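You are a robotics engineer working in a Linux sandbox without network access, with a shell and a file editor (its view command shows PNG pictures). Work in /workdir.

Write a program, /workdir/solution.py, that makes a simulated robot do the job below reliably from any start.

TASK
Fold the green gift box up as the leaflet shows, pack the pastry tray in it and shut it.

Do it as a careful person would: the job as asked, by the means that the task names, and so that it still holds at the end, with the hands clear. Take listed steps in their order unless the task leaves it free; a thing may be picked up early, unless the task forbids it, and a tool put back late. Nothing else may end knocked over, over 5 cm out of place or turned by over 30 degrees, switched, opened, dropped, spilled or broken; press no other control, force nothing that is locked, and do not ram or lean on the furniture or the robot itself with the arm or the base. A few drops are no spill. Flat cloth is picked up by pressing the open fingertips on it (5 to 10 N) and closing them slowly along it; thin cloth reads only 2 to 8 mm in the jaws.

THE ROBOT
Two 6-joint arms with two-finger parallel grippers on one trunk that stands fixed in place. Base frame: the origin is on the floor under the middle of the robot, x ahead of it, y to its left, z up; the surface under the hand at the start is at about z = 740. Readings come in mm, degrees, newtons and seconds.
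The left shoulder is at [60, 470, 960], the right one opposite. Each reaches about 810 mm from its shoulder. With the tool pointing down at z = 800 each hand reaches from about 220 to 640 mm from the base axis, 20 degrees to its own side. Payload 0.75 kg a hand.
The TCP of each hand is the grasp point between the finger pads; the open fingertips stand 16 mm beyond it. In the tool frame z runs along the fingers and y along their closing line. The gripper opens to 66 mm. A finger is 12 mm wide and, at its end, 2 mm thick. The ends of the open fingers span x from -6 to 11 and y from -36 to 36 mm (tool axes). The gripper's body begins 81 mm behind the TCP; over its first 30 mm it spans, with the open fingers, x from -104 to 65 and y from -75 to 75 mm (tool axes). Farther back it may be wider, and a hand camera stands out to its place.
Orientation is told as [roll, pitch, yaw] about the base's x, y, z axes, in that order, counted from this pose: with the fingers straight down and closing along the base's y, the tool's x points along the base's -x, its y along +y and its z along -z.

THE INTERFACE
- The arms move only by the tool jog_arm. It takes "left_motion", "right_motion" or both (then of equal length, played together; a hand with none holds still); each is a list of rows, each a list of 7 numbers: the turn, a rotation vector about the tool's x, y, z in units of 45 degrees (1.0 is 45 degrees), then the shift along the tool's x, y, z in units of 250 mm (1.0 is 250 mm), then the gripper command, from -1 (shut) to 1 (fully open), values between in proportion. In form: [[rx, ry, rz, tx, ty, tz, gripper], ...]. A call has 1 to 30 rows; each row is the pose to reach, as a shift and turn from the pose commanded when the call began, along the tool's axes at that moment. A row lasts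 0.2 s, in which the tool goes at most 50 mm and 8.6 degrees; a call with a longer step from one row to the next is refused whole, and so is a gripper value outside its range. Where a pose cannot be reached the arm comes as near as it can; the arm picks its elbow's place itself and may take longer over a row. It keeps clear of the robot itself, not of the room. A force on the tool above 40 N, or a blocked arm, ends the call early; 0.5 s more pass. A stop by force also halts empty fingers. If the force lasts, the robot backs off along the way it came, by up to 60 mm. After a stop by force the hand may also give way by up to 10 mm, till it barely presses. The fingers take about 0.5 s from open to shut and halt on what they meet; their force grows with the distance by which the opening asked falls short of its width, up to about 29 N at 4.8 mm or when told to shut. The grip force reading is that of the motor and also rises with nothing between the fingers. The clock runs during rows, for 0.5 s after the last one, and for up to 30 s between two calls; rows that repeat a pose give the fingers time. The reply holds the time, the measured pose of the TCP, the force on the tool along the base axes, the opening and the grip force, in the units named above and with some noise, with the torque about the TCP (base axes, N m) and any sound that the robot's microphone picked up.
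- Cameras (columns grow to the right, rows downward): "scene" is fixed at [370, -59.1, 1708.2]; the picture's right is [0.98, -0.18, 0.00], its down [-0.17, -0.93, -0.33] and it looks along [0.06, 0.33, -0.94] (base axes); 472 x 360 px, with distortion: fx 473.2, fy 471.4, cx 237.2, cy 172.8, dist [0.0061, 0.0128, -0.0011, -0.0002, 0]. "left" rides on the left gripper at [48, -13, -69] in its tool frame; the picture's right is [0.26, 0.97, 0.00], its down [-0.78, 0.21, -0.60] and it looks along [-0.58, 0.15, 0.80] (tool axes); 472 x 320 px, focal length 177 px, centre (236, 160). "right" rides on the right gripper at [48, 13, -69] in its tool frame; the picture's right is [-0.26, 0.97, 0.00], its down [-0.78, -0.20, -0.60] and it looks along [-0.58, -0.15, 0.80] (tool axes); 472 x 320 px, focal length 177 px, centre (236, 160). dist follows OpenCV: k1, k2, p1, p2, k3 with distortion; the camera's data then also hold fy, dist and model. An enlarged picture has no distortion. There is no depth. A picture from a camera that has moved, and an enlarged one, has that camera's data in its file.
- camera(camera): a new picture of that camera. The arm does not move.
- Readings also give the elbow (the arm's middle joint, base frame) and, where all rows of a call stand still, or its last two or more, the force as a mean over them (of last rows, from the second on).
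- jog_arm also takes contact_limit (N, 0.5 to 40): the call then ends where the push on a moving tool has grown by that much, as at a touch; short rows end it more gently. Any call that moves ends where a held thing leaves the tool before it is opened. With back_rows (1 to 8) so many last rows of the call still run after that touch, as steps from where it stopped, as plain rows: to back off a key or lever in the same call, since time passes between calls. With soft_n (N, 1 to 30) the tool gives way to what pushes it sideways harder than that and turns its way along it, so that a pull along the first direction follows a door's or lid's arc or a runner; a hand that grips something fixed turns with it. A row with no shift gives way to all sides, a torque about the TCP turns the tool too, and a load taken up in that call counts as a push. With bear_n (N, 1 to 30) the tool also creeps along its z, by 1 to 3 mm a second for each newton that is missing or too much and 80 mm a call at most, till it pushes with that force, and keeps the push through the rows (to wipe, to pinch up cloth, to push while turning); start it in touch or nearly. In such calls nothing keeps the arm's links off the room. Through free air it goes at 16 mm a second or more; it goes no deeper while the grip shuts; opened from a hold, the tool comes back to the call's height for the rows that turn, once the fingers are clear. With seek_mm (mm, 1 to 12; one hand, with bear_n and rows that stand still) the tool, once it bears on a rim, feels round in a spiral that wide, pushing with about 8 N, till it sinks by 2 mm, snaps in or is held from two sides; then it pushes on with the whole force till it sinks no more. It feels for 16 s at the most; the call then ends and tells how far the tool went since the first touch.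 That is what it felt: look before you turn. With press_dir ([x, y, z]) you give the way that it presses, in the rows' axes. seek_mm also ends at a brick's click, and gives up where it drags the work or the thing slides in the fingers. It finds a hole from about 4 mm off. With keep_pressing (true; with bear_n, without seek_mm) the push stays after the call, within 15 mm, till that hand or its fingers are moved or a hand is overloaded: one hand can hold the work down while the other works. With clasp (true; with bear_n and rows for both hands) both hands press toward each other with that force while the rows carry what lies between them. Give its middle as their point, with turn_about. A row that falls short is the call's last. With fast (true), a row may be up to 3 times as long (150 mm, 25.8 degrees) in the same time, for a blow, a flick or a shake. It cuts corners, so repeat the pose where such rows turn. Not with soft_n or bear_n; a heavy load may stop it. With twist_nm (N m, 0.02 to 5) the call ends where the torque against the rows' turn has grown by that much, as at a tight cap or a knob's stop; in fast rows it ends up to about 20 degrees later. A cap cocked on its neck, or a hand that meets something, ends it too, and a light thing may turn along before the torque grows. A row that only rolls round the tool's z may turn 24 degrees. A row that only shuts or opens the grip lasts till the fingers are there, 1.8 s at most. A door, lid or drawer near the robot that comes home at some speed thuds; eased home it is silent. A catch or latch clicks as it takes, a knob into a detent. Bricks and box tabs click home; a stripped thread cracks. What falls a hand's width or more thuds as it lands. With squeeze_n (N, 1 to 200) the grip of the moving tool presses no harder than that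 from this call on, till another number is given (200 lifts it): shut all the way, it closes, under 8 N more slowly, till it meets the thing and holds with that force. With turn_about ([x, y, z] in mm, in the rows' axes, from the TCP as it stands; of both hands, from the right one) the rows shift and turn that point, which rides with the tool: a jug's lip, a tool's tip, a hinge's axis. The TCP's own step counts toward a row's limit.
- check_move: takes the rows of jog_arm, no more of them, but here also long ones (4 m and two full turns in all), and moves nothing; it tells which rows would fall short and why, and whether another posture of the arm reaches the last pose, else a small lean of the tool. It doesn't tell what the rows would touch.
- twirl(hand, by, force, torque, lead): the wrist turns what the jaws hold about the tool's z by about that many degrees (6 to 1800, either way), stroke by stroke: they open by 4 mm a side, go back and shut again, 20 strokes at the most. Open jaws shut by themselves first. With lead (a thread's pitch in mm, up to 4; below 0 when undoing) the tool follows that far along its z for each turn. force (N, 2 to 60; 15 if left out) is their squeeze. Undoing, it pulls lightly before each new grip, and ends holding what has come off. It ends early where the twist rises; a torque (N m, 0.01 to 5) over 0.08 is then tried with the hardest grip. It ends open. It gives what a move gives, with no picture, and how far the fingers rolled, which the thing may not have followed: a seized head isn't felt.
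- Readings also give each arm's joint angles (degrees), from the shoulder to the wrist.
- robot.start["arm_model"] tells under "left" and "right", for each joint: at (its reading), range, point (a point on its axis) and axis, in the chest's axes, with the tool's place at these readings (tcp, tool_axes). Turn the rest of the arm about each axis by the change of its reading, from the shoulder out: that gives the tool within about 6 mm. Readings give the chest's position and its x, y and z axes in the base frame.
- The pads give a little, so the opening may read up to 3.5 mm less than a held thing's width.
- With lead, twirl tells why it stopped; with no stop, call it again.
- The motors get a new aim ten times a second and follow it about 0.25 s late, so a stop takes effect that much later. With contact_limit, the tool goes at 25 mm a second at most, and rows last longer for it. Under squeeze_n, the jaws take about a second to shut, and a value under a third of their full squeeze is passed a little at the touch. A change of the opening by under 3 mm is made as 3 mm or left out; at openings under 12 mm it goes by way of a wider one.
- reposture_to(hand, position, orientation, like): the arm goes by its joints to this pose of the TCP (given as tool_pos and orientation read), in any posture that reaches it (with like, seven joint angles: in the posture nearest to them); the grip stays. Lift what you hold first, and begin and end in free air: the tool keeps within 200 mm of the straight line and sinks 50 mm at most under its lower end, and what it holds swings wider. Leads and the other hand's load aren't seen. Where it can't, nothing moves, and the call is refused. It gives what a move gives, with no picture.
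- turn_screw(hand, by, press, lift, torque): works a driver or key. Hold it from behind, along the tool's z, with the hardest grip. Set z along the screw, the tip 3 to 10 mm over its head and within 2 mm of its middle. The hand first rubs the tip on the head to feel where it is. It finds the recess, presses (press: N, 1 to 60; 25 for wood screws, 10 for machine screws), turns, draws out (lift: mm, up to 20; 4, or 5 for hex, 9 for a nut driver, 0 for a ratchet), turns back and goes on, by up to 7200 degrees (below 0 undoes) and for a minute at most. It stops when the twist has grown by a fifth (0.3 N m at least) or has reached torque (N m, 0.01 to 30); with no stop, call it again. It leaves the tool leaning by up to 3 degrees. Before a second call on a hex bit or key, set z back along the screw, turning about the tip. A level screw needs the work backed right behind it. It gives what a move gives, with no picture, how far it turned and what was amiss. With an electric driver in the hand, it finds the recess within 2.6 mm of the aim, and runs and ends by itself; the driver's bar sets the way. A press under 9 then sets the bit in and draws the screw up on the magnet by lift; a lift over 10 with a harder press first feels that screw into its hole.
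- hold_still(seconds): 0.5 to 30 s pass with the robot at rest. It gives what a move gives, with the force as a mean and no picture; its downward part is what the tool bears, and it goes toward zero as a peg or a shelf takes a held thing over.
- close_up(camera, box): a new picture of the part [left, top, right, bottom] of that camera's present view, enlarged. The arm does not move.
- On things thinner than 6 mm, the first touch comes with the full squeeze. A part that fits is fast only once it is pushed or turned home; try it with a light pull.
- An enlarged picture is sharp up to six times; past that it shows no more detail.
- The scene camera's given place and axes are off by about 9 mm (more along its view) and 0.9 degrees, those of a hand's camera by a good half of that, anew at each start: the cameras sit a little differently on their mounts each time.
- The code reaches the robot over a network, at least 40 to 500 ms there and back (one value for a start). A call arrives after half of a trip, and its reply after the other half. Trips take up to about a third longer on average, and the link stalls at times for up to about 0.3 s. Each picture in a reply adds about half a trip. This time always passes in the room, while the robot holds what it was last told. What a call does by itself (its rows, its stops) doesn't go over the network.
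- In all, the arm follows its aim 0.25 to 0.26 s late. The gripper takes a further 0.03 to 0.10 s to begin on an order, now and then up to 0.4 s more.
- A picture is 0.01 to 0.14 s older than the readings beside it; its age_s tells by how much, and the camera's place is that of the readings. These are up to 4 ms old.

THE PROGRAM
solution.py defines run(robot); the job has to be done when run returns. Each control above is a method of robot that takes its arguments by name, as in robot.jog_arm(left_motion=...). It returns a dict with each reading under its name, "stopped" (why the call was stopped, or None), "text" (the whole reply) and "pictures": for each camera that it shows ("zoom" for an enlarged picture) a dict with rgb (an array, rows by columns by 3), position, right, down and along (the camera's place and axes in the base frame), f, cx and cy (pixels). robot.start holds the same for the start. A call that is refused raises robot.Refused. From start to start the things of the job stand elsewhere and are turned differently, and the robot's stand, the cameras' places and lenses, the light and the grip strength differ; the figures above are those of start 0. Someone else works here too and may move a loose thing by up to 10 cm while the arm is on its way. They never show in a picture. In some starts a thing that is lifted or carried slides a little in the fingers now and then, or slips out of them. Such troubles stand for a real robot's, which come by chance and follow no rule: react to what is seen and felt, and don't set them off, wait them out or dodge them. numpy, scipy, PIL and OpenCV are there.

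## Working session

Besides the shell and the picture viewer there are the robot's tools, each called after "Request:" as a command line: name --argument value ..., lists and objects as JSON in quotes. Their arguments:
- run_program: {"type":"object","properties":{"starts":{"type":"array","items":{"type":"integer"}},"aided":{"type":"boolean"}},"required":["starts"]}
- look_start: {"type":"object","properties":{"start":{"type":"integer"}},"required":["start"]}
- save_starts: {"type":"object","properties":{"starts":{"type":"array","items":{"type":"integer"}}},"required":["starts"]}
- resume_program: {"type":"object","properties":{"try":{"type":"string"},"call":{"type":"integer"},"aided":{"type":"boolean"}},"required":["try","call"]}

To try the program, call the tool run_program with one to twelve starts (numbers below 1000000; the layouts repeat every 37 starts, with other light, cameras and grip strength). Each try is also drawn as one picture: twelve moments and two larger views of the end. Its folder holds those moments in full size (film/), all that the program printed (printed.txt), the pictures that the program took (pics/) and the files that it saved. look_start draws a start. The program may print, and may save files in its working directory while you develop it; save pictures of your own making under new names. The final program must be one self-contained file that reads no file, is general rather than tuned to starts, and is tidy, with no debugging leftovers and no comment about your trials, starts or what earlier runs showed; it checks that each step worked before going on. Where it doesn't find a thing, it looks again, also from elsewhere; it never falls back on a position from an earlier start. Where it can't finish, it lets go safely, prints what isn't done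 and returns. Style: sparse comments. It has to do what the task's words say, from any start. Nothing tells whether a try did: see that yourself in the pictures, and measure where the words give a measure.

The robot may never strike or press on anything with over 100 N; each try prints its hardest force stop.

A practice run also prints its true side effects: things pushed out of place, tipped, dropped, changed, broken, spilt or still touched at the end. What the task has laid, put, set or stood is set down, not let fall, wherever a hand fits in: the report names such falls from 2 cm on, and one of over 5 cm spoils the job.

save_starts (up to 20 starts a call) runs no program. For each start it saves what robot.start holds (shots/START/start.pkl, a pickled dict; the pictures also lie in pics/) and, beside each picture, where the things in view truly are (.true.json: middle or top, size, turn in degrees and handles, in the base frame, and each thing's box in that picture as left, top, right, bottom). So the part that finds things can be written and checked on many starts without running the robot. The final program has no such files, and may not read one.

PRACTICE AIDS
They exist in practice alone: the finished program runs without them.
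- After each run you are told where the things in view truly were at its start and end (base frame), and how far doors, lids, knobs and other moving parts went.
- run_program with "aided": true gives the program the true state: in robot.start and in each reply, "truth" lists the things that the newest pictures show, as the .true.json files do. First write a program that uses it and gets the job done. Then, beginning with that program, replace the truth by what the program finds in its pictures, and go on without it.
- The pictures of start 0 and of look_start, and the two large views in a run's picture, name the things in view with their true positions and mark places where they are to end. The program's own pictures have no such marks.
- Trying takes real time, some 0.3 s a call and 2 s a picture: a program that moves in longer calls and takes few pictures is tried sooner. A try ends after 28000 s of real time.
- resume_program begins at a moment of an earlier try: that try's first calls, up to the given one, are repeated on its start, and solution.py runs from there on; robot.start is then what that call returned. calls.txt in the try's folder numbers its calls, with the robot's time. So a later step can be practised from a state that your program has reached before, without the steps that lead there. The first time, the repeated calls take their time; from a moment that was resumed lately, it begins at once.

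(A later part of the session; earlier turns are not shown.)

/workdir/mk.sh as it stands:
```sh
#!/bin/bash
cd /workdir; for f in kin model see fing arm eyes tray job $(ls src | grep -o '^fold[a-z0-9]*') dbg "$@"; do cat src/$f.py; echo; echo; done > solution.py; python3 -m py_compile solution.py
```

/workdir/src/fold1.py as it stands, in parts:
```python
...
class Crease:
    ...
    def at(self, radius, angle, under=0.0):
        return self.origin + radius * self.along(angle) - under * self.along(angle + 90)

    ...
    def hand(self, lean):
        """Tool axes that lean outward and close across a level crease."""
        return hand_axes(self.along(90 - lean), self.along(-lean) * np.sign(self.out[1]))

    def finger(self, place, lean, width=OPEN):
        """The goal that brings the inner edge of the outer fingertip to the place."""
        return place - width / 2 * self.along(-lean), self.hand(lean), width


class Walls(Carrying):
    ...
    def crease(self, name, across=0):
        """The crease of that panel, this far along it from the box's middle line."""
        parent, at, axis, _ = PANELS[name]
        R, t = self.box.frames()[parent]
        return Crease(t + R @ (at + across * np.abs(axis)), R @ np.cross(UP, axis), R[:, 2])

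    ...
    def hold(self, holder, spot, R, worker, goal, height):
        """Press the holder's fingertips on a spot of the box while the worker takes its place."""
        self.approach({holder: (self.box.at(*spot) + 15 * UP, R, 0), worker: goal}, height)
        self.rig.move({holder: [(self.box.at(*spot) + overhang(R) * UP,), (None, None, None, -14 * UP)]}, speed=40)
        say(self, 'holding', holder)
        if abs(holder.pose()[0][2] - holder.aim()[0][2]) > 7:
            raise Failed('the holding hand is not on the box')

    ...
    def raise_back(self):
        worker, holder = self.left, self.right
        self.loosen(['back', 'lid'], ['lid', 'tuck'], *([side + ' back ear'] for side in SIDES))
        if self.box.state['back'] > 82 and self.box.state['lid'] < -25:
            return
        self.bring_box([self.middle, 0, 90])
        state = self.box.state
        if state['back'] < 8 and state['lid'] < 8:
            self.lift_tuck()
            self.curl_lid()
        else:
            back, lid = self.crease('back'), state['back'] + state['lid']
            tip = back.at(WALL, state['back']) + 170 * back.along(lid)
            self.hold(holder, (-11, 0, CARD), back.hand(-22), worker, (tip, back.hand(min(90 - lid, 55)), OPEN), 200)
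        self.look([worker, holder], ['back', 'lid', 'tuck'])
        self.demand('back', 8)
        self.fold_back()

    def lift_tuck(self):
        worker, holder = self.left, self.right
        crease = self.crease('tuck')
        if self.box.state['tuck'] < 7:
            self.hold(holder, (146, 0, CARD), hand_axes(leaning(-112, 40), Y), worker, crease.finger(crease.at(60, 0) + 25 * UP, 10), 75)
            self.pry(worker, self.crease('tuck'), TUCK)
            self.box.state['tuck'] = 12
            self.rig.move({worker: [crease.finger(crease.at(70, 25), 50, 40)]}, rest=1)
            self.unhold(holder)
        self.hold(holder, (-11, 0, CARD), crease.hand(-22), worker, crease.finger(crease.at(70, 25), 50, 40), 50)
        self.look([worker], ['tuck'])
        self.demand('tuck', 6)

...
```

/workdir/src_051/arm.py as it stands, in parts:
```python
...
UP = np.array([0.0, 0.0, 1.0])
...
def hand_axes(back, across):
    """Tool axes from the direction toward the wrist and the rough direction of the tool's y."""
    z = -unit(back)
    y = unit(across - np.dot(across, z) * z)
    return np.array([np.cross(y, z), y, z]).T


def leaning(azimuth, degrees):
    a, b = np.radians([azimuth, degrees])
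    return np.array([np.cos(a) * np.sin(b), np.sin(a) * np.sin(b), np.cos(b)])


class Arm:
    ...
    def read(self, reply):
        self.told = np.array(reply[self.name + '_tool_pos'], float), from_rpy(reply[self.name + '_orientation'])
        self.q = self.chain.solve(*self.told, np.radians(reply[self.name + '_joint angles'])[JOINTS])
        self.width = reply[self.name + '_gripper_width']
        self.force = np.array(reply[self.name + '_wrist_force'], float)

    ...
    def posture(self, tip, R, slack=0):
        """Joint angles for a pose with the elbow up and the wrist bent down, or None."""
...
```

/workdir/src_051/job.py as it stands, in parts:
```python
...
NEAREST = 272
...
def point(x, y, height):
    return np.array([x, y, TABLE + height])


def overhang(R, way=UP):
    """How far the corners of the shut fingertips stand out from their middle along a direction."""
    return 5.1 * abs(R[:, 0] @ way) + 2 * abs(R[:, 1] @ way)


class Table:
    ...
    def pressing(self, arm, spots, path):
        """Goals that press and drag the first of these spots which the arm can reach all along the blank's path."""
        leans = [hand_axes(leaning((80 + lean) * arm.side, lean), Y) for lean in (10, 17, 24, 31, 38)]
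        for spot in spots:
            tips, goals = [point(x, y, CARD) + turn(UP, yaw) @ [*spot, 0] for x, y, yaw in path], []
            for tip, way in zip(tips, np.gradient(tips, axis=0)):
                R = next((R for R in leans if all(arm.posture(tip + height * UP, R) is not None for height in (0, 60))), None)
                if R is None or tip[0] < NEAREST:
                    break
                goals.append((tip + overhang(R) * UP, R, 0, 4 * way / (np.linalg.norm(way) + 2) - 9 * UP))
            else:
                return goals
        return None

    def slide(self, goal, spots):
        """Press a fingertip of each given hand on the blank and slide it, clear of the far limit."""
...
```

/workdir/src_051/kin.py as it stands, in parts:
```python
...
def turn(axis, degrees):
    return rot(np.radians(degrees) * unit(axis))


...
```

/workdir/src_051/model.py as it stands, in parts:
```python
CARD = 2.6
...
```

```bash
cd /workdir && cat src/model.py src/see.py src/fing.py src/kin.py; grep -n "def pressing" -A16 src_046/job.py
```

```text
CARD = 2.6
SIDES = {'left': 1, 'right': -1}
PLACE = ['x', 'y', 'yaw']


def mirrored(half):
    return half + [(u, -v) for u, v in half[::-1]]


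def make_panels():
    """name: (parent, point on the crease, crease axis, outline), flat; u points to the lid, v to the left."""
    notch = [(-106.4, 11.6), (-101.2, 9.7), (-97.2, 5.9), (-95.7, 1)]
    tuck = [(206.2, 72.2), (232, 72.2), (240.7, 70.7), (247.7, 66.3), (253.2, 58.5), (254.9, 49)]
    ear = [(55, 85), (55, 128), (59, 132), (88.5, 132), (102.7, 107), (104, 85)]
    wing = [(109.8, 77), (110.7, 85), (113.3, 90.7), (119.7, 99.4), (129.6, 108.5), (141.6, 117),
            (151.7, 122.5), (183, 122.5), (199.5, 77)]
    panels = {
        'base': (None, (0, 0), (0, 1), mirrored([(-51.5, 88.2), (51.5, 88.2)])),
        'front': ('base', (-51.5, 0), (0, 1), mirrored([(-51.5, 85), (-106.4, 85)] + notch)),
        'back': ('base', (51.5, 0), (0, -1), mirrored([(51.5, 85), (106.5, 85)])),
        'lid': ('back', (106.5, 0), (0, -1), mirrored([(106.5, 77.4), (206.2, 77.4)])),
        'tuck': ('lid', (206.2, 0), (0, -1), mirrored(tuck))}
    for side, s in SIDES.items():
        strip = lambda u0, v0, u1, v1: [(-u0, v0), (-u1, v1), (u1, v1), (u0, v0)]
        for name, parent, at, outline in [
                ('front ear', 'front', 85, [(-u, v) for u, v in ear]), ('back ear', 'back', 85, ear),
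                ('wing', 'lid', 77, wing), ('outer', 'base', 88.2, strip(52.9, 88.2, 52.7, 143.3)),
                ('top', side + ' outer', 143.3, strip(48.8, 143.3, 48.4, 150.1)),
                ('inner', side + ' top', 150.1, strip(48.4, 150.1, 45.4, 202.8))]:
            panels[f'{side} {name}'] = (parent, (0, s * at), (s, 0), [(u, s * v) for u, v in outline])
    return {name: (parent, np.array([*at, 0.0]), np.array([*axis, 0.0]), np.array([[*p, 0.0] for p in outline]))
            for name, (parent, at, axis, outline) in panels.items()}


PANELS = make_panels()
RANGES = {'front': (0, 110), 'back': (0, 110), 'lid': (-60, 90), 'tuck': (0, 110),
          'ear': (-40, 110), 'wing': (0, 110), 'outer': (0, 70), 'top': (0, 70)}


class Box:
    """The box's place on the table and its crease angles in degrees."""

    def __init__(self, x, y, yaw):
        self.state = {'x': x, 'y': y, 'yaw': yaw}
        self.state.update({name: 0.0 for name in PANELS if name != 'base' and not name.endswith('inner')})

    def frames(self, state=None):
        s = state or self.state
        frames = {'base': (turn(UP, s['yaw']), np.array([s['x'], s['y'], TABLE + CARD / 2]))}
        for name, (parent, at, axis, _) in PANELS.items():
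            if parent:
                R, t = frames[parent]
                c, n = np.cos(a := np.radians(s[name.replace('inner', 'top')])), np.sin(a)
                step = c * np.eye(3) + n * np.cross(np.eye(3), axis) + (1 - c) * np.outer(axis, axis)
                frames[name] = R @ step, t + R @ (at - step @ at)
        return frames

    def place(self):
        return np.array([self.state[name] for name in PLACE], float)

    def put(self, place):
        self.state.update(zip(PLACE, place))

    def corners(self):
        return np.vstack([PANELS[name][3] @ R.T + t for name, (R, t) in self.frames().items()])

    def axes(self):
        return turn(UP, self.state['yaw'])

    def at(self, u, v, height):
        """A point in the frame of the box, this high over the table."""
        return np.array([self.state['x'], self.state['y'], TABLE]) + self.axes() @ [u, v, height]

    def standing(self, side):
        return self.state[side + ' outer'] == 90

    def hidden(self, name):
        """Whether this crease is part of a side wall that has been rolled over."""
        return name.endswith(('outer', 'top', 'ear')) and self.standing(name.split()[0])

    def fit(self, views, creases=(), spread=8, drift=8):
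        """Fit the place and these creases to the edges in the views, and tell how many points match."""
        creases = [name for name in dict.fromkeys(creases) if not self.hidden(name)]
        names, spread = PLACE + creases, [drift, drift, drift / 3] + [spread] * len(creases)
        scene = lambda x: (self.frames({**self.state, **dict(zip(names, x))}), [(view.p, view.R) for view in views])
        x, count, _ = fit_edges(views, scene, [self.state[name] for name in names], spread, [16, 10, 6, 4, 3])
        self.state.update(zip(names, x))
        return count

    def scan(self, views, names):
        """Try these creases at all angles, and take those that cover the seen card clearly better."""
        cover = lambda state: sum(view.card[silhouette(view, self.frames(state)) > 0].sum() for view in views)
        grids = [range(low, high + 1, 10) for low, high in (RANGES[name.split()[-1]] for name in names)]
        options = [{**self.state, **dict(zip(names, angles))} for angles in (*product(*grids), [90] * len(names))]
        covers = [cover(option) for option in options]
        if max(covers) > cover(self.state) + 150 + min(0.1 * np.ptp(covers), 400):
            self.state = options[np.argmax(covers)]
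PIXEL = 0.5


class View:
    """A picture and its pinhole camera."""

    def __init__(self, picture):
        self.rgb = np.asarray(picture['rgb'], np.float32)
        self.p = np.array(picture['position'], float)
        self.R = Rotation.from_matrix(np.array([picture[k] for k in ('right', 'down', 'along')]).T).as_matrix()
        self.f = np.array([picture['f'], picture.get('fy', picture['f'])])
        self.c = np.array([picture['cx'], picture['cy']])
        red, green, _ = cv2.GaussianBlur(self.rgb, (0, 0), 0.6).transpose(2, 0, 1)
        pale = (red > 0.6 * np.percentile(red, 98)) & (red > 0.85 * green) & (red < 1.5 * green)
        if pale.mean() > 0.02:
            red = red * np.median(green[pale] / red[pale]) * 1.1
        self.tint, self.light = green - red, green + red
        self.green = self.tint / (self.light + 12)
        lit = self.light > 0.4 * np.percentile(self.light, 80)
        self.card = np.where(self.green > 0.1, 1, -1.0 * lit).astype(np.float32)
        self.size = np.array(self.tint.shape[::-1])

    def project(self, points, pose=None):
        p, R = pose or (self.p, self.R)
        local = (np.asarray(points) - p) @ R
        return self.c + self.f * local[..., :2] / np.maximum(local[..., 2:], 5)

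    def on_plane(self, pixels, z):
        rays = (np.asarray(pixels, float) - self.c) / self.f @ self.R.T[:2] + self.R[:, 2]
        return self.p + rays * (z - self.p[2]) / rays[..., 2:]

    def sample(self, image, pixels):
        pixels = np.asarray(pixels, np.float32) - PIXEL
        return cv2.remap(image, pixels[..., 0], pixels[..., 1], cv2.INTER_LINEAR, borderMode=cv2.BORDER_REPLICATE)

    def holds(self, pixels, margin=3):
        return ((pixels > margin) & (pixels < self.size - margin)).all(-1)

    def edges(self, pixels, normals, reach):
        """How far along each normal the green card gives way to the lighter table, and where it does at all."""
        steps = np.arange(-reach - 4, reach + 4.1, 0.5)
        line = pixels[:, None] + steps[:, None] * normals[:, None]
        green, tint, light = (self.sample(image, line) for image in (self.green, self.tint, self.light))
        inner, outer = slice(0, -12), slice(12, None)
        drop = tint[:, 4:-8] - tint[:, 8:-4]
        fine = (green[:, inner] > 0.12) & (green[:, outer] < 0.06) & (light[:, outer] > 1.1 * light[:, inner])
        fine &= self.holds(line[:, inner], 1) & self.holds(line[:, outer], 1)
        score = np.where(fine, drop, 0) / (1 + (steps[6:-6] / reach) ** 2)
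        best = score.argmax(1)
        rows = np.arange(len(pixels))[:, None]
        window = tint[rows, best[:, None] + np.arange(13)]
        share = np.clip((window - window[:, -1:]) / np.maximum(window[:, :1] - window[:, -1:], 1), 0, 1)
        return steps[best] + 0.5 * (share.sum(1) - 0.5), score.max(1) > 0


def make_samples(spacing=4):
    samples = []
    for index, (_, _, _, outline) in enumerate(PANELS.values()):
        for a, b in zip(outline, np.roll(outline, -1, 0)):
            count = max(1, round(np.linalg.norm(b - a) / spacing))
            samples += [(index, *(a + (b - a) * (k + 0.5) / count), *unit(b - a)) for k in range(count)]
    samples = np.array(samples)
    return samples[:, 0].astype(int), samples[:, 1:4], samples[:, 4:]


OWNER, RIM, RUN = make_samples()


def rim_points(frames, eye):
    """The rim samples and their directions, on the face of each panel that the eye sees."""
    R, t = (np.array(part)[OWNER] for part in zip(*frames.values()))
    points = np.einsum('nij,nj->ni', R, RIM) + t
    face = np.clip(8 * (R[:, :, 2] * (eye - points)).sum(1) / np.linalg.norm(eye - points, axis=1), -1, 1)
    return points + CARD / 2 * face[:, None] * R[:, :, 2], np.einsum('nij,nj->ni', R, RUN)


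def silhouette(view, frames, pose=None):
    mask = np.zeros(view.tint.shape, np.uint8)
    eye, axes = pose or (view.p, view.R)
    for name, (R, t) in frames.items():
        corners = PANELS[name][3] @ R.T + t
        corners += CARD / 2 * R[:, 2] * np.sign(R[:, 2] @ (eye - corners[0]))
        depth = (corners - eye) @ axes[:, 2] - 8
        kept = []
        for a, b, da, db in zip(corners, np.roll(corners, -1, 0), depth, np.roll(depth, -1)):
            kept += [a] * int(da > 0) + [a + (b - a) * da / (da - db or 1)] * int(da * db < 0)
        if kept:
            cv2.fillPoly(mask, [np.round((view.project(kept, pose) - PIXEL) * 16).astype(np.int32)], 1, shift=4)
    return mask


def outline(view, frames, pose=None):
    """Indices, pixels and outward normals of the rim samples that lie on the silhouette."""
    eye, axes = pose or (view.p, view.R)
    points, runs = rim_points(frames, eye)
    pixels = view.project(points, pose)
    normals = (view.project(points + 0.1 * runs, pose) - pixels) @ [[0, 1], [-1, 0]]
    normals /= np.linalg.norm(normals, axis=1, keepdims=True) + 1e-9
    mask = silhouette(view, frames, pose)
    near, far = (view.sample(mask, pixels[:, None] + np.array([k, 2 * k])[:, None] * normals[:, None]) for k in (1.8, -1.8))
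    normals[near[:, 0] > far[:, 0]] *= -1
    keep = (near[:, 0] != far[:, 0]) & (np.minimum(near[:, 1], far[:, 1]) == 0) & view.holds(pixels)
    keep &= (points - eye) @ axes[:, 2] > 20
    return np.flatnonzero(keep), pixels[keep], normals[keep]


def agreement(views, frames):
    """The share of the unhidden outline at which the green card does end."""
    good = bad = 0
    for view in views:
        _, pixels, normals = outline(view, frames)
        if len(pixels):
            inside, outside = view.sample(view.card, pixels[:, None] + np.array([[-4], [4]]) * normals[:, None]).T
            good += ((inside > 0) & (outside < 0)).sum()
            bad += ((inside < 0) | (outside > 0)).sum()
    return good / (good + bad + 5)


def fit_edges(views, scene, x, spread, reaches):
    """Fit x so that scene(x), which gives the panel frames and a pose for each view, meets the seen edges."""
    x0, x, spread = np.array(x, float), np.array(x, float), np.array(spread, float)
    for reach in reaches:
        frames, poses = scene(x)
        found = []
        for view, pose in zip(views, poses):
            index, pixels, normals = outline(view, frames, pose)
            gap, seen = view.edges(pixels, normals, reach) if len(index) else (np.zeros(0), np.zeros(0, bool))
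            found.append((index[seen], (pixels + gap[:, None] * normals)[seen], normals[seen]))

        def misses(x):
            frames, poses = scene(x)
            return np.concatenate([((view.project(rim_points(frames, pose[0])[0][index], pose) - pixels) * normals).sum(1)
                                   for view, pose, (index, pixels, normals) in zip(views, poses, found)])

        miss = misses(x)
        J = np.array([(misses(x + 0.01 * d) - miss) / 0.01 for d in np.diag(spread)]).T
        step, noise = np.zeros(len(x)), max(0.5, reach / 5)
        for scale in (3 * noise, 1.5 * noise, noise, noise):
            weight = 1 / (1 + ((miss + J @ step) / scale) ** 2) ** 2 / (3 * noise) ** 2
            info = J.T @ (weight[:, None] * J) + np.eye(len(x))
            step = -np.linalg.solve(info, J.T @ (weight * miss) + (x - x0) / spread)
        x = x + step * spread
    return x, int((np.abs(miss + J @ step) < 1.2).sum()), info / np.outer(spread, spread)
MOUNT = {side: (np.array([48.5, -13.0 * s, -69.0]),
                Rotation.from_matrix(np.array([[0.256 * s, 0.967, 0], [-0.7755, 0.205 * s, -0.597],
                                               [-0.577, 0.153 * s, 0.802]]).T).as_matrix())
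         for side, s in SIDES.items()}
FINGER = np.array([[14.5, 6.0, 0.0], [8.4, 0.0, 16.4], [-1.8, 0.0, 16.4], [-8.5, 0.0, 0.0]])


def finger_points(width, sign):
    return (FINGER + [0, width / 2, 0]) * [1, sign, 1]


def finger_corners(view, hand, width, sign):
    """Pixels of the two corners of one fingertip in its own hand's camera, or None."""
    guess = view.project(finger_points(width, sign), MOUNT[hand])
    shade = np.log(cv2.GaussianBlur(view.rgb[..., 1], (0, 0), 0.6) + 10)
    share = np.linspace(0.15, 0.85, 12)[:, None]
    sides = []
    for a, b in zip(guess, guess[1:]):
        normal = unit(b - a) @ [[0, 1], [-1, 0]] * sign
        sides.append((a + share * (b - a), normal))
    shifts = np.mgrid[-24:25, -24:25].reshape(2, -1).T[:, None]
    contrast = sum(np.minimum(view.sample(shade, shifts + points + 3 * normal)
                              - view.sample(shade, shifts + points - 3 * normal), 0.8).mean(1) for points, normal in sides)
    if contrast.max() < 1.2:
        return None
    lines, steps = [], np.arange(-5, 5.1, 0.25)
    for points, normal in sides:
        points = points + shifts[contrast.argmax()]
        for _ in range(2):
            profile = view.sample(view.rgb[..., 1], points[:, None] + steps[:, None] * normal)
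            low, high = profile[:, :5].mean(1, keepdims=True), profile[:, -5:].mean(1, keepdims=True)
            gap = 5.125 - 0.25 * np.clip((profile - low) / np.maximum(high - low, 1), 0, 1).sum(1)
            index = np.arange(len(gap)) - 5.5
            slope = np.median((gap[6:] - gap[:6]) / 6)
            points = points + (np.median(gap - slope * index) + slope * index)[:, None] * normal
        lines.append(np.cross([*points[0], 1], [*points[-1], 1]))
    corners = np.array([np.cross(a, b) for a, b in zip(lines, lines[1:])])
    corners = corners[:, :2] / corners[:, 2:]
    return corners if np.linalg.norm(np.diff(corners - guess[1:3], axis=0)) < 4.5 else None
import re
from contextlib import suppress
from functools import partial
from itertools import product

import cv2
import numpy as np
from scipy.spatial.transform import Rotation

DOWN = np.diag([-1.0, 1.0, -1.0])
JOINTS = [0, 1, 3, 4, 5, 6]


def rot(v):
    return Rotation.from_rotvec(v).as_matrix()


def rotvec(R):
    return Rotation.from_matrix(R).as_rotvec()


def turn(axis, degrees):
    return rot(np.radians(degrees) * unit(axis))


def unit(v):
    v = np.asarray(v, float)
    return v / np.linalg.norm(v)


def from_rpy(angles):
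    return Rotation.from_euler('xyz', angles, degrees=True).as_matrix() @ DOWN


def to_rpy(R):
    return Rotation.from_matrix(R @ DOWN).as_euler('xyz', degrees=True)


class Chain:
    """Forward and inverse kinematics of one arm, in the base frame."""

    def __init__(self, model, chest):
        self.at = np.radians(model['at'])[JOINTS]
        self.range = np.radians(model['range'])[JOINTS]
        self.points = np.array(model['point'])[JOINTS] + chest
        self.axes = np.array([unit(model['axis'][j]) for j in JOINTS])
        self.tcp = np.array(model['tcp']) + chest
        self.tool = Rotation.from_matrix(np.array(model['tool_axes']).T).as_matrix()
        self.skew = [np.cross(np.eye(3), a) for a in self.axes]

    def links(self, q):
        R, t, points, axes = np.eye(3), np.zeros(3), [], []
        for p, a, K, d in zip(self.points, self.axes, self.skew, q - self.at):
            points.append(R @ p + t)
            axes.append(R @ a)
            step = np.eye(3) + np.sin(d) * K + (1 - np.cos(d)) * K @ K
            t = t + R @ (p - step @ p)
            R = R @ step
        return R @ self.tcp + t, R @ self.tool, np.array(points), np.array(axes)

    def pose(self, q):
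        return self.links(q)[:2]

    def jacobian(self, q):
        p, _, points, axes = self.links(q)
        return np.vstack([np.cross(axes, p - points).T, axes.T])

    def solve(self, p, R, q, steps=40):
        q = np.array(q, float)
        scale = np.array([1, 1, 1, 200, 200, 200.0])
        for _ in range(steps):
            tcp, tool, points, axes = self.links(q)
            error = np.r_[p - tcp, rotvec(R @ tool.T)] * scale
            if np.abs(error).max() < 0.005:
                break
            J = np.vstack([np.cross(axes, tcp - points).T, axes.T]) * scale[:, None]
            step = np.linalg.solve(J.T @ J + 4 * np.eye(6), J.T @ error)
            q += step * min(1, 0.35 / np.abs(step).max())
        return q
116:    def pressing(self, arm, spots, path):
117-        """Fingertip poses that follow the first of these spots which the arm can reach all along the blank's path."""
118-        for spot in spots:
119-            tips = [point(x, y, CARD) + turn(UP, yaw) @ [*spot, 0] for x, y, yaw in path]
120-            for lean in 10, 20, 30, 38:
121-                R = hand_axes(leaning((80 + lean) * arm.side, lean), Y)
122-                if min(tip[0] for tip in tips) > NEAREST and all(
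123-                        arm.posture(tip, R) is not None for tip in [tips[0] + 60 * UP, *tips[::3], tips[-1] + 50 * UP]):
124-                    return [(tip + overhang(R) * UP, R) for tip in tips]
125-        return None
126-
127-    def slide(self, goal, spots):
128-        """Press a fingertip of each given hand on the blank and slide it, clear of the far limit."""
129-        start = self.box.place()
130-        corners = (self.box.corners() - self.box.at(0, 0, 0)) @ self.box.axes()
131-        depth = lambda yaw: (corners @ turn(UP, yaw)[0]).max()
132-        path = np.linspace(start, goal, 6 + int(abs(goal[2] - start[2]) / 5))
```

```bash
cd /workdir && cat d10.py && python3 - <<'EOF'
import re
s=open('src/job.py').read()
a=s.index('        leans = [hand_axes(leaning((80')
b=s.index('    def slide(self, goal, spots)')
s=s[:a]+'''        for spot, lean in product(spots, (10, 17, 24, 31, 38)):
            tips = np.array([point(x, y, CARD) + turn(UP, yaw) @ [*spot, 0] for x, y, yaw in path])
            R = hand_axes(leaning((80 + lean) * arm.side, lean), Y)
            places = [*(tip + height * UP for tip in tips[[0, -1]] for height in (60, 30)), *tips]
            if tips[:, 0].min() > NEAREST and all(arm.posture(place, R) is not None for place in places):
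                return [(tip + overhang(R) * UP, R, 0, 4 * way / (np.linalg.norm(way) + 2) - 9 * UP)
                        for tip, way in zip(tips, np.gradient(tips, axis=0))]
        return None

'''+s[b:]
open('src/job.py','w').write(s)
EOF
./mk.sh e; (time python3 d10.py 0) 2>&1 | tail -45
```

```text
from dry import *
import dry, json, time
rng=np.random.default_rng(int(sys.argv[1]))
G['say']=lambda *a:None
old=Table.slide
def slide(self,goal,spots):
    start=self.box.place(); t=time.time()
    ok=old(self,goal,spots)
    if ok:
        corners=(self.box.corners()-self.box.at(0,0,0))@self.box.axes()
        g=np.array(goal,float); g[0]=min(g[0],self.far-(corners@turn(UP,g[2])[0]).max())
        k=rng.uniform(.75,1); self.box.put(start+k*(g-start)+rng.normal(0,[7,7,2])); self.log.append('%d:%s'%(len(spots),self.box.place().round().astype(int).tolist()))
    return ok
Table.slide=slide
for i in range(37):
    T={t['name']:t for c in ['scene','left','right'] for t in json.load(open(f'shots/{i}/pics/000_{c}.true.json'))['things']}
    b=T['green gift box']; job=new(*b['centre'][:2],b['yaw']+90); job.log=[]
    xs=job.box.corners()[:,0]; job.middle=np.clip((xs.min()+xs.max())/2-30,345,372); job.far=max(xs.max()-4,job.middle+208)
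    if len(sys.argv)>2: job.box.put(job.box.place()+[rng.uniform(-30,40),rng.uniform(-90,90),rng.uniform(-20,20)])
    for a in job.left,job.right: a.errors=rng.normal(0,1,15)*Eyes.ARM_SPREAD*.7
    p0=job.box.place().round(); SEG.clear(); t=time.time()
    try: job.bring_box([job.middle,0,90]); r='ok'
    except Failed as e: r='FAILED '+str(e)
    S=SEG or [(0,99,0,99,(99,''),99)]
    bad=r!='ok' or len(job.log)>4 or min(x[1] for x in S)<10 or min(x[4] for x in S)[0]<10
    if bad or i%9==0: print(i,p0,r,len(job.log),'q4 %.0f hands %.0f'%(min(x[1] for x in S),min(x[4] for x in S)[0]),'%.0fs'%(time.time()-t),job.log if bad else '',flush=True)
0 [371. 242. -26.] ok 3 q4 13 hands 26 1s 
7 [364. 275. -28.] ok 3 q4 15 hands 5 1s ['1:[365, 16, -36]', '2:[371, 1, 69]', '2:[375, -2, 87]']
9 [243. 219.  -4.] ok 2 q4 19 hands 79 1s 
18 [312. 271.  -3.] ok 2 q4 26 hands 81 1s 
27 [401. 152.   5.] ok 3 q4 19 hands 103 1s 
36 [260.  96.  -1.] ok 2 q4 24 hands 79 1s 

real	0m34.387s
user	0m34.051s
sys	0m0.214s
```

```bash
cd /workdir && (python3 d10.py 1 > /tmp/a1.txt 2>&1 & python3 d10.py 2 > /tmp/a2.txt 2>&1; wait; python3 d10.py 3 x > /tmp/a3.txt 2>&1 & python3 d10.py 4 x > /tmp/a4.txt 2>&1; wait); for i in 1 2 3 4; do echo == $i; cat /tmp/a$i.txt | cut -c1-220; done; cat dry.py d5.py
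```

```text
== 1
0 [371. 242. -26.] ok 2 q4 18 hands 29 1s 
9 [243. 219.  -4.] ok 3 q4 21 hands 81 1s 
18 [312. 271.  -3.] ok 3 q4 16 hands 103 1s 
27 [401. 152.   5.] ok 2 q4 18 hands 110 1s 
36 [260.  96.  -1.] ok 3 q4 22 hands 80 1s 
== 2
0 [371. 242. -26.] ok 2 q4 20 hands 29 1s 
9 [243. 219.  -4.] ok 2 q4 15 hands 38 1s 
18 [312. 271.  -3.] ok 3 q4 25 hands 79 1s 
27 [401. 152.   5.] ok 2 q4 15 hands 110 1s 
36 [260.  96.  -1.] ok 3 q4 24 hands 80 1s 
== 3
0 [347. 195. -14.] ok 2 q4 16 hands 87 1s 
9 [250. 224.  15.] ok 3 q4 21 hands 81 1s 
16 [326. 209. -20.] ok 3 q4 10 hands 88 1s ['1:[316, 14, -19]', '2:[352, -11, 81]', '2:[353, -10, 89]']
18 [282. 337.  -6.] ok 3 q4 20 hands 80 1s 
27 [376.  94.   9.] ok 2 q4 17 hands 108 1s 
36 [240.  27.   1.] ok 2 q4 20 hands 74 1s 
== 4
0 [407. 244.  -7.] ok 2 q4 15 hands 99 1s 
9 [249. 152. -22.] ok 3 q4 19 hands 62 1s 
18 [293. 274.  10.] ok 2 q4 15 hands 107 1s 
27 [384.  76.  14.] ok 2 q4 17 hands 110 1s 
36 [283. 158.   3.] ok 3 q4 24 hands 81 1s 
"""Offline dry run: posture quality and hand clearances along the planned tracks."""
import pickle, numpy as np, subprocess, sys
from scipy.spatial import ConvexHull
src=''.join(open(f'src/{n}.py').read()+'\n\n' for n in 'kin model see fing arm eyes tray job'.split())
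import glob
src+=''.join(open(f).read()+'\n\n' for f in sorted(glob.glob('src/fold*.py')))
G={}
exec(compile(src,'prog','exec'),G)
globals().update({k:v for k,v in G.items() if not k.startswith('__')})
np.set_printoptions(precision=1,suppress=True,linewidth=200)
def boxpts(x,y,z): return np.array([[a,b,c] for a in x for b in y for c in z],float)
FING=np.vstack([boxpts((-2.5,8.5),(0,2),(16.4,)),boxpts((-30,34),(4,26),(-50,)),boxpts((-25,25),(7,27),(-81,))])
RIGID=[boxpts((-35,35),(-75,75),(-81,-105)),boxpts((-104,-45),(-25,25),(-100,-145)),boxpts((30,65),(-35,35),(-60,-110)),boxpts((-45,45),(-42,42),(-105,-220))]
def surf(P,n=7):
    H=ConvexHull(P); w=np.array([[i,j,n-i-j] for i in range(n+1) for j in range(n+1-i)])/n
    return np.unique(np.vstack([w@P[s] for s in H.simplices]).round(2),axis=0), H.equations
FS=[surf(FING),surf(FING*[1,-1,1])]; RS=[surf(P) for P in RIGID]
def parts(tip,R,w):
    o=tip-R@TIP; out=[]
    for (P,E),s in zip(FS+RS,[1,-1,0,0,0,0]):
        t=o+R[:,1]*s*w/2; out.append((P@R.T+t,E,R,t))
    return out
NAMES=['f+','f-','rail','cam','side','wrist']
def dist(part,pts):
    _,E,R,t=part
    return (((pts-t)@R)@E[:,:3].T+E[:,3]).max(1).min()
def hands(a,b):
    return min((max(dist(p,q[0]),dist(q,p[0])),NAMES[i]+'/'+NAMES[j]) for i,p in enumerate(a) for j,q in enumerate(b))
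import cv2
def panel_points(box,step=4):
    out={}
    for name,(R,t) in box.frames().items():
        o=PANELS[name][3]; lo,hi=o.min(0),o.max(0)
        g=np.array([[u,v,0] for u in np.arange(lo[0],hi[0],step) for v in np.arange(lo[1],hi[1],step) if cv2.pointPolygonTest(o[:,:2].astype(np.float32),(float(u),float(v)),False)>=0]+list(RIM[OWNER==list(PANELS).index(name)]))
        out[name]=g@R.T+t
    return out
def to_box(a,box,skip=()):
    P=panel_points(box); r=[]
    for n,p in P.items():
        if n in skip: continue
        d,k=min((dist(q,p)-1.3,NAMES[i]) for i,q in enumerate(a)); r.append((round(d),n,k))
    return [x for x in sorted(r)[:4] if x[0]<15]
class Fake:
    class Refused(Exception): pass
    def __init__(s,n=3): s.start=pickle.load(open(f'shots/{n}/start.pkl','rb'))
    def hold_still(s,seconds): return None
SEG=[]
def play(self,tracks,rest=0,**o):
    n=max(2,int(max(t[-1,0] for t in tracks.values())/0.2)); self.clock+=n*0.2+0.2*rest+0.65
    for k in np.linspace(0,1,n):
        for arm,t in tracks.items():
            row=np.array([np.interp(k*t[-1,0],t[:,0],c) for c in t.T]); arm.q=arm.want=row[1:7]; arm.grip=arm.width=row[7]; arm.push=row[8:]
        ps={a:parts(*a.pose(),a.width) for a in self.arms.values()}
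        d=hands(*ps.values())
        for arm in tracks:
            tip,R=arm.pose(); lim=np.degrees(np.minimum(arm.q-arm.chain.range[:,0],arm.chain.range[:,1]-arm.q))
            SEG.append((arm.name[0],np.degrees(arm.q[4]),np.linalg.norm(tip-216*R[:,2]-arm.shoulder),lim.min(),d,min(p[0][:,2].min() for p in ps[arm][2:])-TABLE,int(lim.argmin())))
def place(self,arm,tip,R): arm.q=arm.want=arm.posture(tip,R); arm.adrift=False
def say(job,label,*arms):
    s='%5.1f %s'%(job.rig.clock,label)
    for n in 'lr':
        S=[x for x in SEG if x[0]==n]
        if S: s+=' | %s q4 %.0f reach %.0f lim %.0f(j%d) low %.0f'%(n,min(x[1] for x in S),max(x[2] for x in S),*min((x[3],x[6]) for x in S),min(x[5] for x in S))
    if SEG: s+=' | hands %.0f %s'%min(x[4] for x in SEG)
    SEG.clear(); print(s)
def click(self): self._c=getattr(self,'_c',0)+1; return self._c
Rig.clicks=property(click,lambda s,v:None)
Rig.play=play; Rig.place=place; Rig.take=lambda self,r:{'text':''}; Rig.clock=0
G['say']=say; G['out']=print; G['TRACE']=lambda r:None
Table.look=lambda *a,**k:None; Table.locate=lambda *a:None; Packing.tray_is_in=lambda *a:True
def new(x,y,yaw,**state):
    job=Packing(Fake()); job.rig.reply={'text':'click'}
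    for a in (job.left,job.right): job.rig.place(a,*job.rest_pose(a))
    job.box=Box(x,y,yaw); job.box.state.update({k.replace('_',' '):v for k,v in state.items()})
    job.middle=x; job.far=x+208
    return job
from dry import *
job=new(float(sys.argv[1]),float(sys.argv[2]),float(sys.argv[3]))
for k,(name,step) in enumerate(steps_of(job)):
    if k<3 or k in (9,10): continue
    print('##',name)
    if k==7: job.box.state['back']=82
    if k==8: job.box.state['back']=88
    step()
```

```bash
cd /workdir && python3 d5.py 360 0 90 2>&1 | sed -n 1,32p | cut -c1-200; python3 - <<'EOF'
s=open('src/fold1.py').read()
s=s.replace("self.hold(holder, (-11, 0, CARD), back.hand(-22)","self.hold(holder, (-3, 0, CARD), back.hand(-22)")
s=s.replace("self.hold(holder, (-11, 0, CARD), crease.hand(-22), worker, crease.finger(crease.at(70, 25), 50, 40), 50)","self.hold(holder, (-3, 0, CARD), crease.hand(-22), worker, crease.finger(crease.at(70, 25), 50, 40), 70)")
open('src/fold1.py','w').write(s)
EOF
echo; python3 d5.py 360 0 90 2>&1 | sed -n 1,32p | cut -c1-200
```

```text
## raise the front wall
  5.9 holding | l q4 31 reach 473 lim 25(j1) low 45 | r q4 47 reach 479 lim 32(j1) low 101 | hands 42 rail/rail
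  9.2 bearing | r q4 46 reach 486 lim 27(j1) low 75 | hands 25 rail/rail
 11.7 pried | r q4 46 reach 500 lim 27(j1) low 75 | hands 17 rail/f+
 19.9 held 153 153 | r q4 31 reach 500 lim 28(j1) low 28 | hands 17 rail/f+
## raise the back wall
 29.6 holding | l q4 31 reach 471 lim 25(j1) low 45 | r q4 20 reach 549 lim 11(j1) low 25 | hands 25 rail/rail
 32.9 bearing | l q4 32 reach 366 lim 43(j1) low 75 | hands 18 rail/rail
 35.2 pried | l q4 32 reach 374 lim 43(j1) low 75 | hands 11 rail/rail
 44.2 holding | l q4 33 reach 374 lim 43(j1) low 51 | r q4 17 reach 549 lim 11(j1) low 25 | hands 11 rail/rail
 48.4 tuck pinched | l q4 48 reach 315 lim 37(j1) low 22 | hands 161 f+/rail
 57.3 pinched | l q4 41 reach 474 lim 44(j1) low 68 | hands 77 f-/rail
 66.1 held 160 160 | l q4 38 reach 486 lim 37(j1) low 68 | r q4 36 reach 483 lim 26(j1) low 61 | hands 29 f+/rail
## fold the right ears
 83.8 turned | l q4 41 reach 488 lim 37(j1) low 160 | r q4 37 reach 565 lim 15(j1) low 112 | hands 69 rail/rail
 94.3 holding | l q4 47 reach 462 lim 26(j1) low 48 | r q4 39 reach 578 lim 15(j1) low 63 | hands 160 side/rail
101.4 swept | l q4 21 reach 478 lim 22(j1) low 33 | hands 27 rail/rail
111.9 swept | l q4 21 reach 486 lim 23(j1) low 33 | hands 27 rail/rail
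## fold the left ears
120.8 holding | l q4 31 reach 490 lim 23(j1) low 42 | r q4 39 reach 486 lim 26(j1) low 48 | hands 30 rail/rail
127.9 swept | r q4 21 reach 478 lim 22(j1) low 33 | hands 27 rail/rail
138.4 swept | r q4 21 reach 486 lim 23(j1) low 33 | hands 27 rail/rail
## lock the left wall
147.3 holding | l q4 39 reach 499 lim 24(j1) low 63 | r q4 32 reach 486 lim 23(j1) low 42 | hands 30 rail/rail
154.4 squared | r q4 26 reach 422 lim 37(j1) low 61 | hands 70 rail/f-
162.2 bearing | r q4 26 reach 426 lim 35(j1) low 61 | hands 72 rail/f+
164.8 pried | r q4 39 reach 443 lim 35(j1) low 75 | hands 89 rail/rail
174.1 rolled | r q4 31 reach 464 lim 31(j1) low 7 | hands 20 rail/rail
178.2 pinched | l q4 40 reach 495 lim 24(j1) low 63 | r q4 40 reach 511 lim 24(j1) low 78 | hands 20 rail/rail
181.7 borne | r q4 62 reach 520 lim 22(j1) low 84 | hands 65 rail/wrist
194.3 pressed | r q4 58 reach 520 lim 22(j1) low 84 | hands 54 rail/rail
## lock the right wall

## raise the front wall
  5.9 holding | l q4 31 reach 473 lim 25(j1) low 45 | r q4 47 reach 479 lim 32(j1) low 101 | hands 42 rail/rail
  9.2 bearing | r q4 46 reach 486 lim 27(j1) low 75 | hands 25 rail/rail
 11.7 pried | r q4 46 reach 500 lim 27(j1) low 75 | hands 17 rail/f+
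 19.9 held 153 153 | r q4 31 reach 500 lim 28(j1) low 28 | hands 17 rail/f+
## raise the back wall
 29.6 holding | l q4 31 reach 471 lim 25(j1) low 45 | r q4 20 reach 549 lim 11(j1) low 25 | hands 25 rail/rail
 32.9 bearing | l q4 32 reach 366 lim 43(j1) low 75 | hands 18 rail/rail
 35.2 pried | l q4 32 reach 374 lim 43(j1) low 75 | hands 11 rail/rail
 44.5 holding | l q4 33 reach 374 lim 43(j1) low 51 | r q4 17 reach 549 lim 11(j1) low 25 | hands 11 rail/rail
 48.6 tuck pinched | l q4 48 reach 315 lim 37(j1) low 22 | hands 155 f+/rail
 57.5 pinched | l q4 41 reach 474 lim 44(j1) low 68 | hands 70 f-/rail
 66.3 held 160 160 | l q4 38 reach 486 lim 37(j1) low 68 | r q4 37 reach 489 lim 25(j1) low 61 | hands 22 f+/rail
## fold the right ears
 84.0 turned | l q4 41 reach 488 lim 37(j1) low 160 | r q4 38 reach 565 lim 15(j1) low 112 | hands 61 rail/rail
 94.5 holding | l q4 47 reach 462 lim 26(j1) low 48 | r q4 39 reach 578 lim 15(j1) low 63 | hands 160 side/rail
101.6 swept | l q4 21 reach 478 lim 22(j1) low 33 | hands 27 rail/rail
112.1 swept | l q4 21 reach 486 lim 23(j1) low 33 | hands 27 rail/rail
## fold the left ears
121.0 holding | l q4 31 reach 490 lim 23(j1) low 42 | r q4 39 reach 486 lim 26(j1) low 48 | hands 30 rail/rail
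128.1 swept | r q4 21 reach 478 lim 22(j1) low 33 | hands 27 rail/rail
138.6 swept | r q4 21 reach 486 lim 23(j1) low 33 | hands 27 rail/rail
## lock the left wall
147.5 holding | l q4 39 reach 499 lim 24(j1) low 63 | r q4 32 reach 486 lim 23(j1) low 42 | hands 30 rail/rail
154.6 squared | r q4 26 reach 422 lim 37(j1) low 61 | hands 70 rail/f-
162.4 bearing | r q4 26 reach 426 lim 35(j1) low 61 | hands 72 rail/f+
165.0 pried | r q4 39 reach 443 lim 35(j1) low 75 | hands 89 rail/rail
174.2 rolled | r q4 31 reach 464 lim 31(j1) low 7 | hands 20 rail/rail
178.3 pinched | l q4 40 reach 495 lim 24(j1) low 63 | r q4 40 reach 511 lim 24(j1) low 78 | hands 20 rail/rail
181.8 borne | r q4 62 reach 520 lim 22(j1) low 84 | hands 65 rail/wrist
194.5 pressed | r q4 58 reach 520 lim 22(j1) low 84 | hands 54 rail/rail
## lock the right wall
```

```bash
cd /workdir && ls runs 2>/dev/null | tail; ls; cat lg sm
```

```text
051_start20
051_start22
051_start24
051_start46
052_start42
052_start46
052_start65
052_start69
052_start71
052_start73
__pycache__
an1.py
an2.py
an3.py
an4.py
cal1.py
cal2.py
d1.py
d10.py
d2.py
d3.py
d4.py
d5.py
d6.py
d7.py
d8.py
d9.py
dry.py
f1.py
f2.py
geo.py
lg
lib.py
mk.sh
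mont.py
outl.py
pics
rect.py
replay.py
res.py
runs
shots
sm
solution.py
src
src_045
src_046
src_051
start0
t1.py
t10.py
t11.py
t12.py
t13.py
t14.py
t15.py
t16.py
t2.py
t3.py
t4.py
t5.py
t6.py
t7.py
t8.py
t9.py
top.py
v
#!/bin/bash
# lg RUNPATTERN [from] [to]
cd /workdir; for d in runs/${1:-$(ls runs | tail -1)}*; do echo "== $d"; sed -E 's/ (Lo|Ro|RFe|RBe|LFe|LBe|F|B)=(88|89|90)//g; s/ (Lt|Rt)=9[345]//g; s/ (Li|Ri)=(8[456]|90)//g; s/ (tuck|Lw|Rw|Lo|Ro|Li|Ri|Lt|Rt|[LR][FB]e|F|B|lid)=-?[01]\b//g; s/box ([0-9]+,-?[0-9]+),74[0-2] /\1 /; s/ t0 / /; s/\[ +/[/g; s/  +/ /g; s/\.[0-9]?([] ,])/\1/g' $d/log.txt | { [ -n "$TRAY" ] && cat || sed -E 's/ ?tray [-0-9]+,[-0-9]+,[0-9]+ y[-0-9]+( t[0-9]+)?//'; } | grep -v '^ *[~^]*$' | awk -v a=${2:-0} -v b=${3:-99999} '{if ($1+0>0) t=$1+0; if (t>=a && t<=b) print}' | cut -c1-220; done
#!/usr/bin/env python3
import sys,glob,re
for d in sorted(glob.glob('/workdir/runs/*'))[-int(sys.argv[1]):]:
    try: L=open(d+'/log.txt').read().split('\n')
    except Exception: print(d,'no log'); continue
    s=d.split('/')[-1]+':'; step=''
    for l in L:
        if l.startswith('##'): step=l.split()[1]
        elif '** FAILED' in l: s+=' [%s %s]'%(step,l.split('FAILED')[1].strip()[:60])
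        elif l.startswith(('GAVE','DONE')): s+=' '+l
        elif 'Error' in l: s+=' ERR '+l[:100]
    print(s)
```

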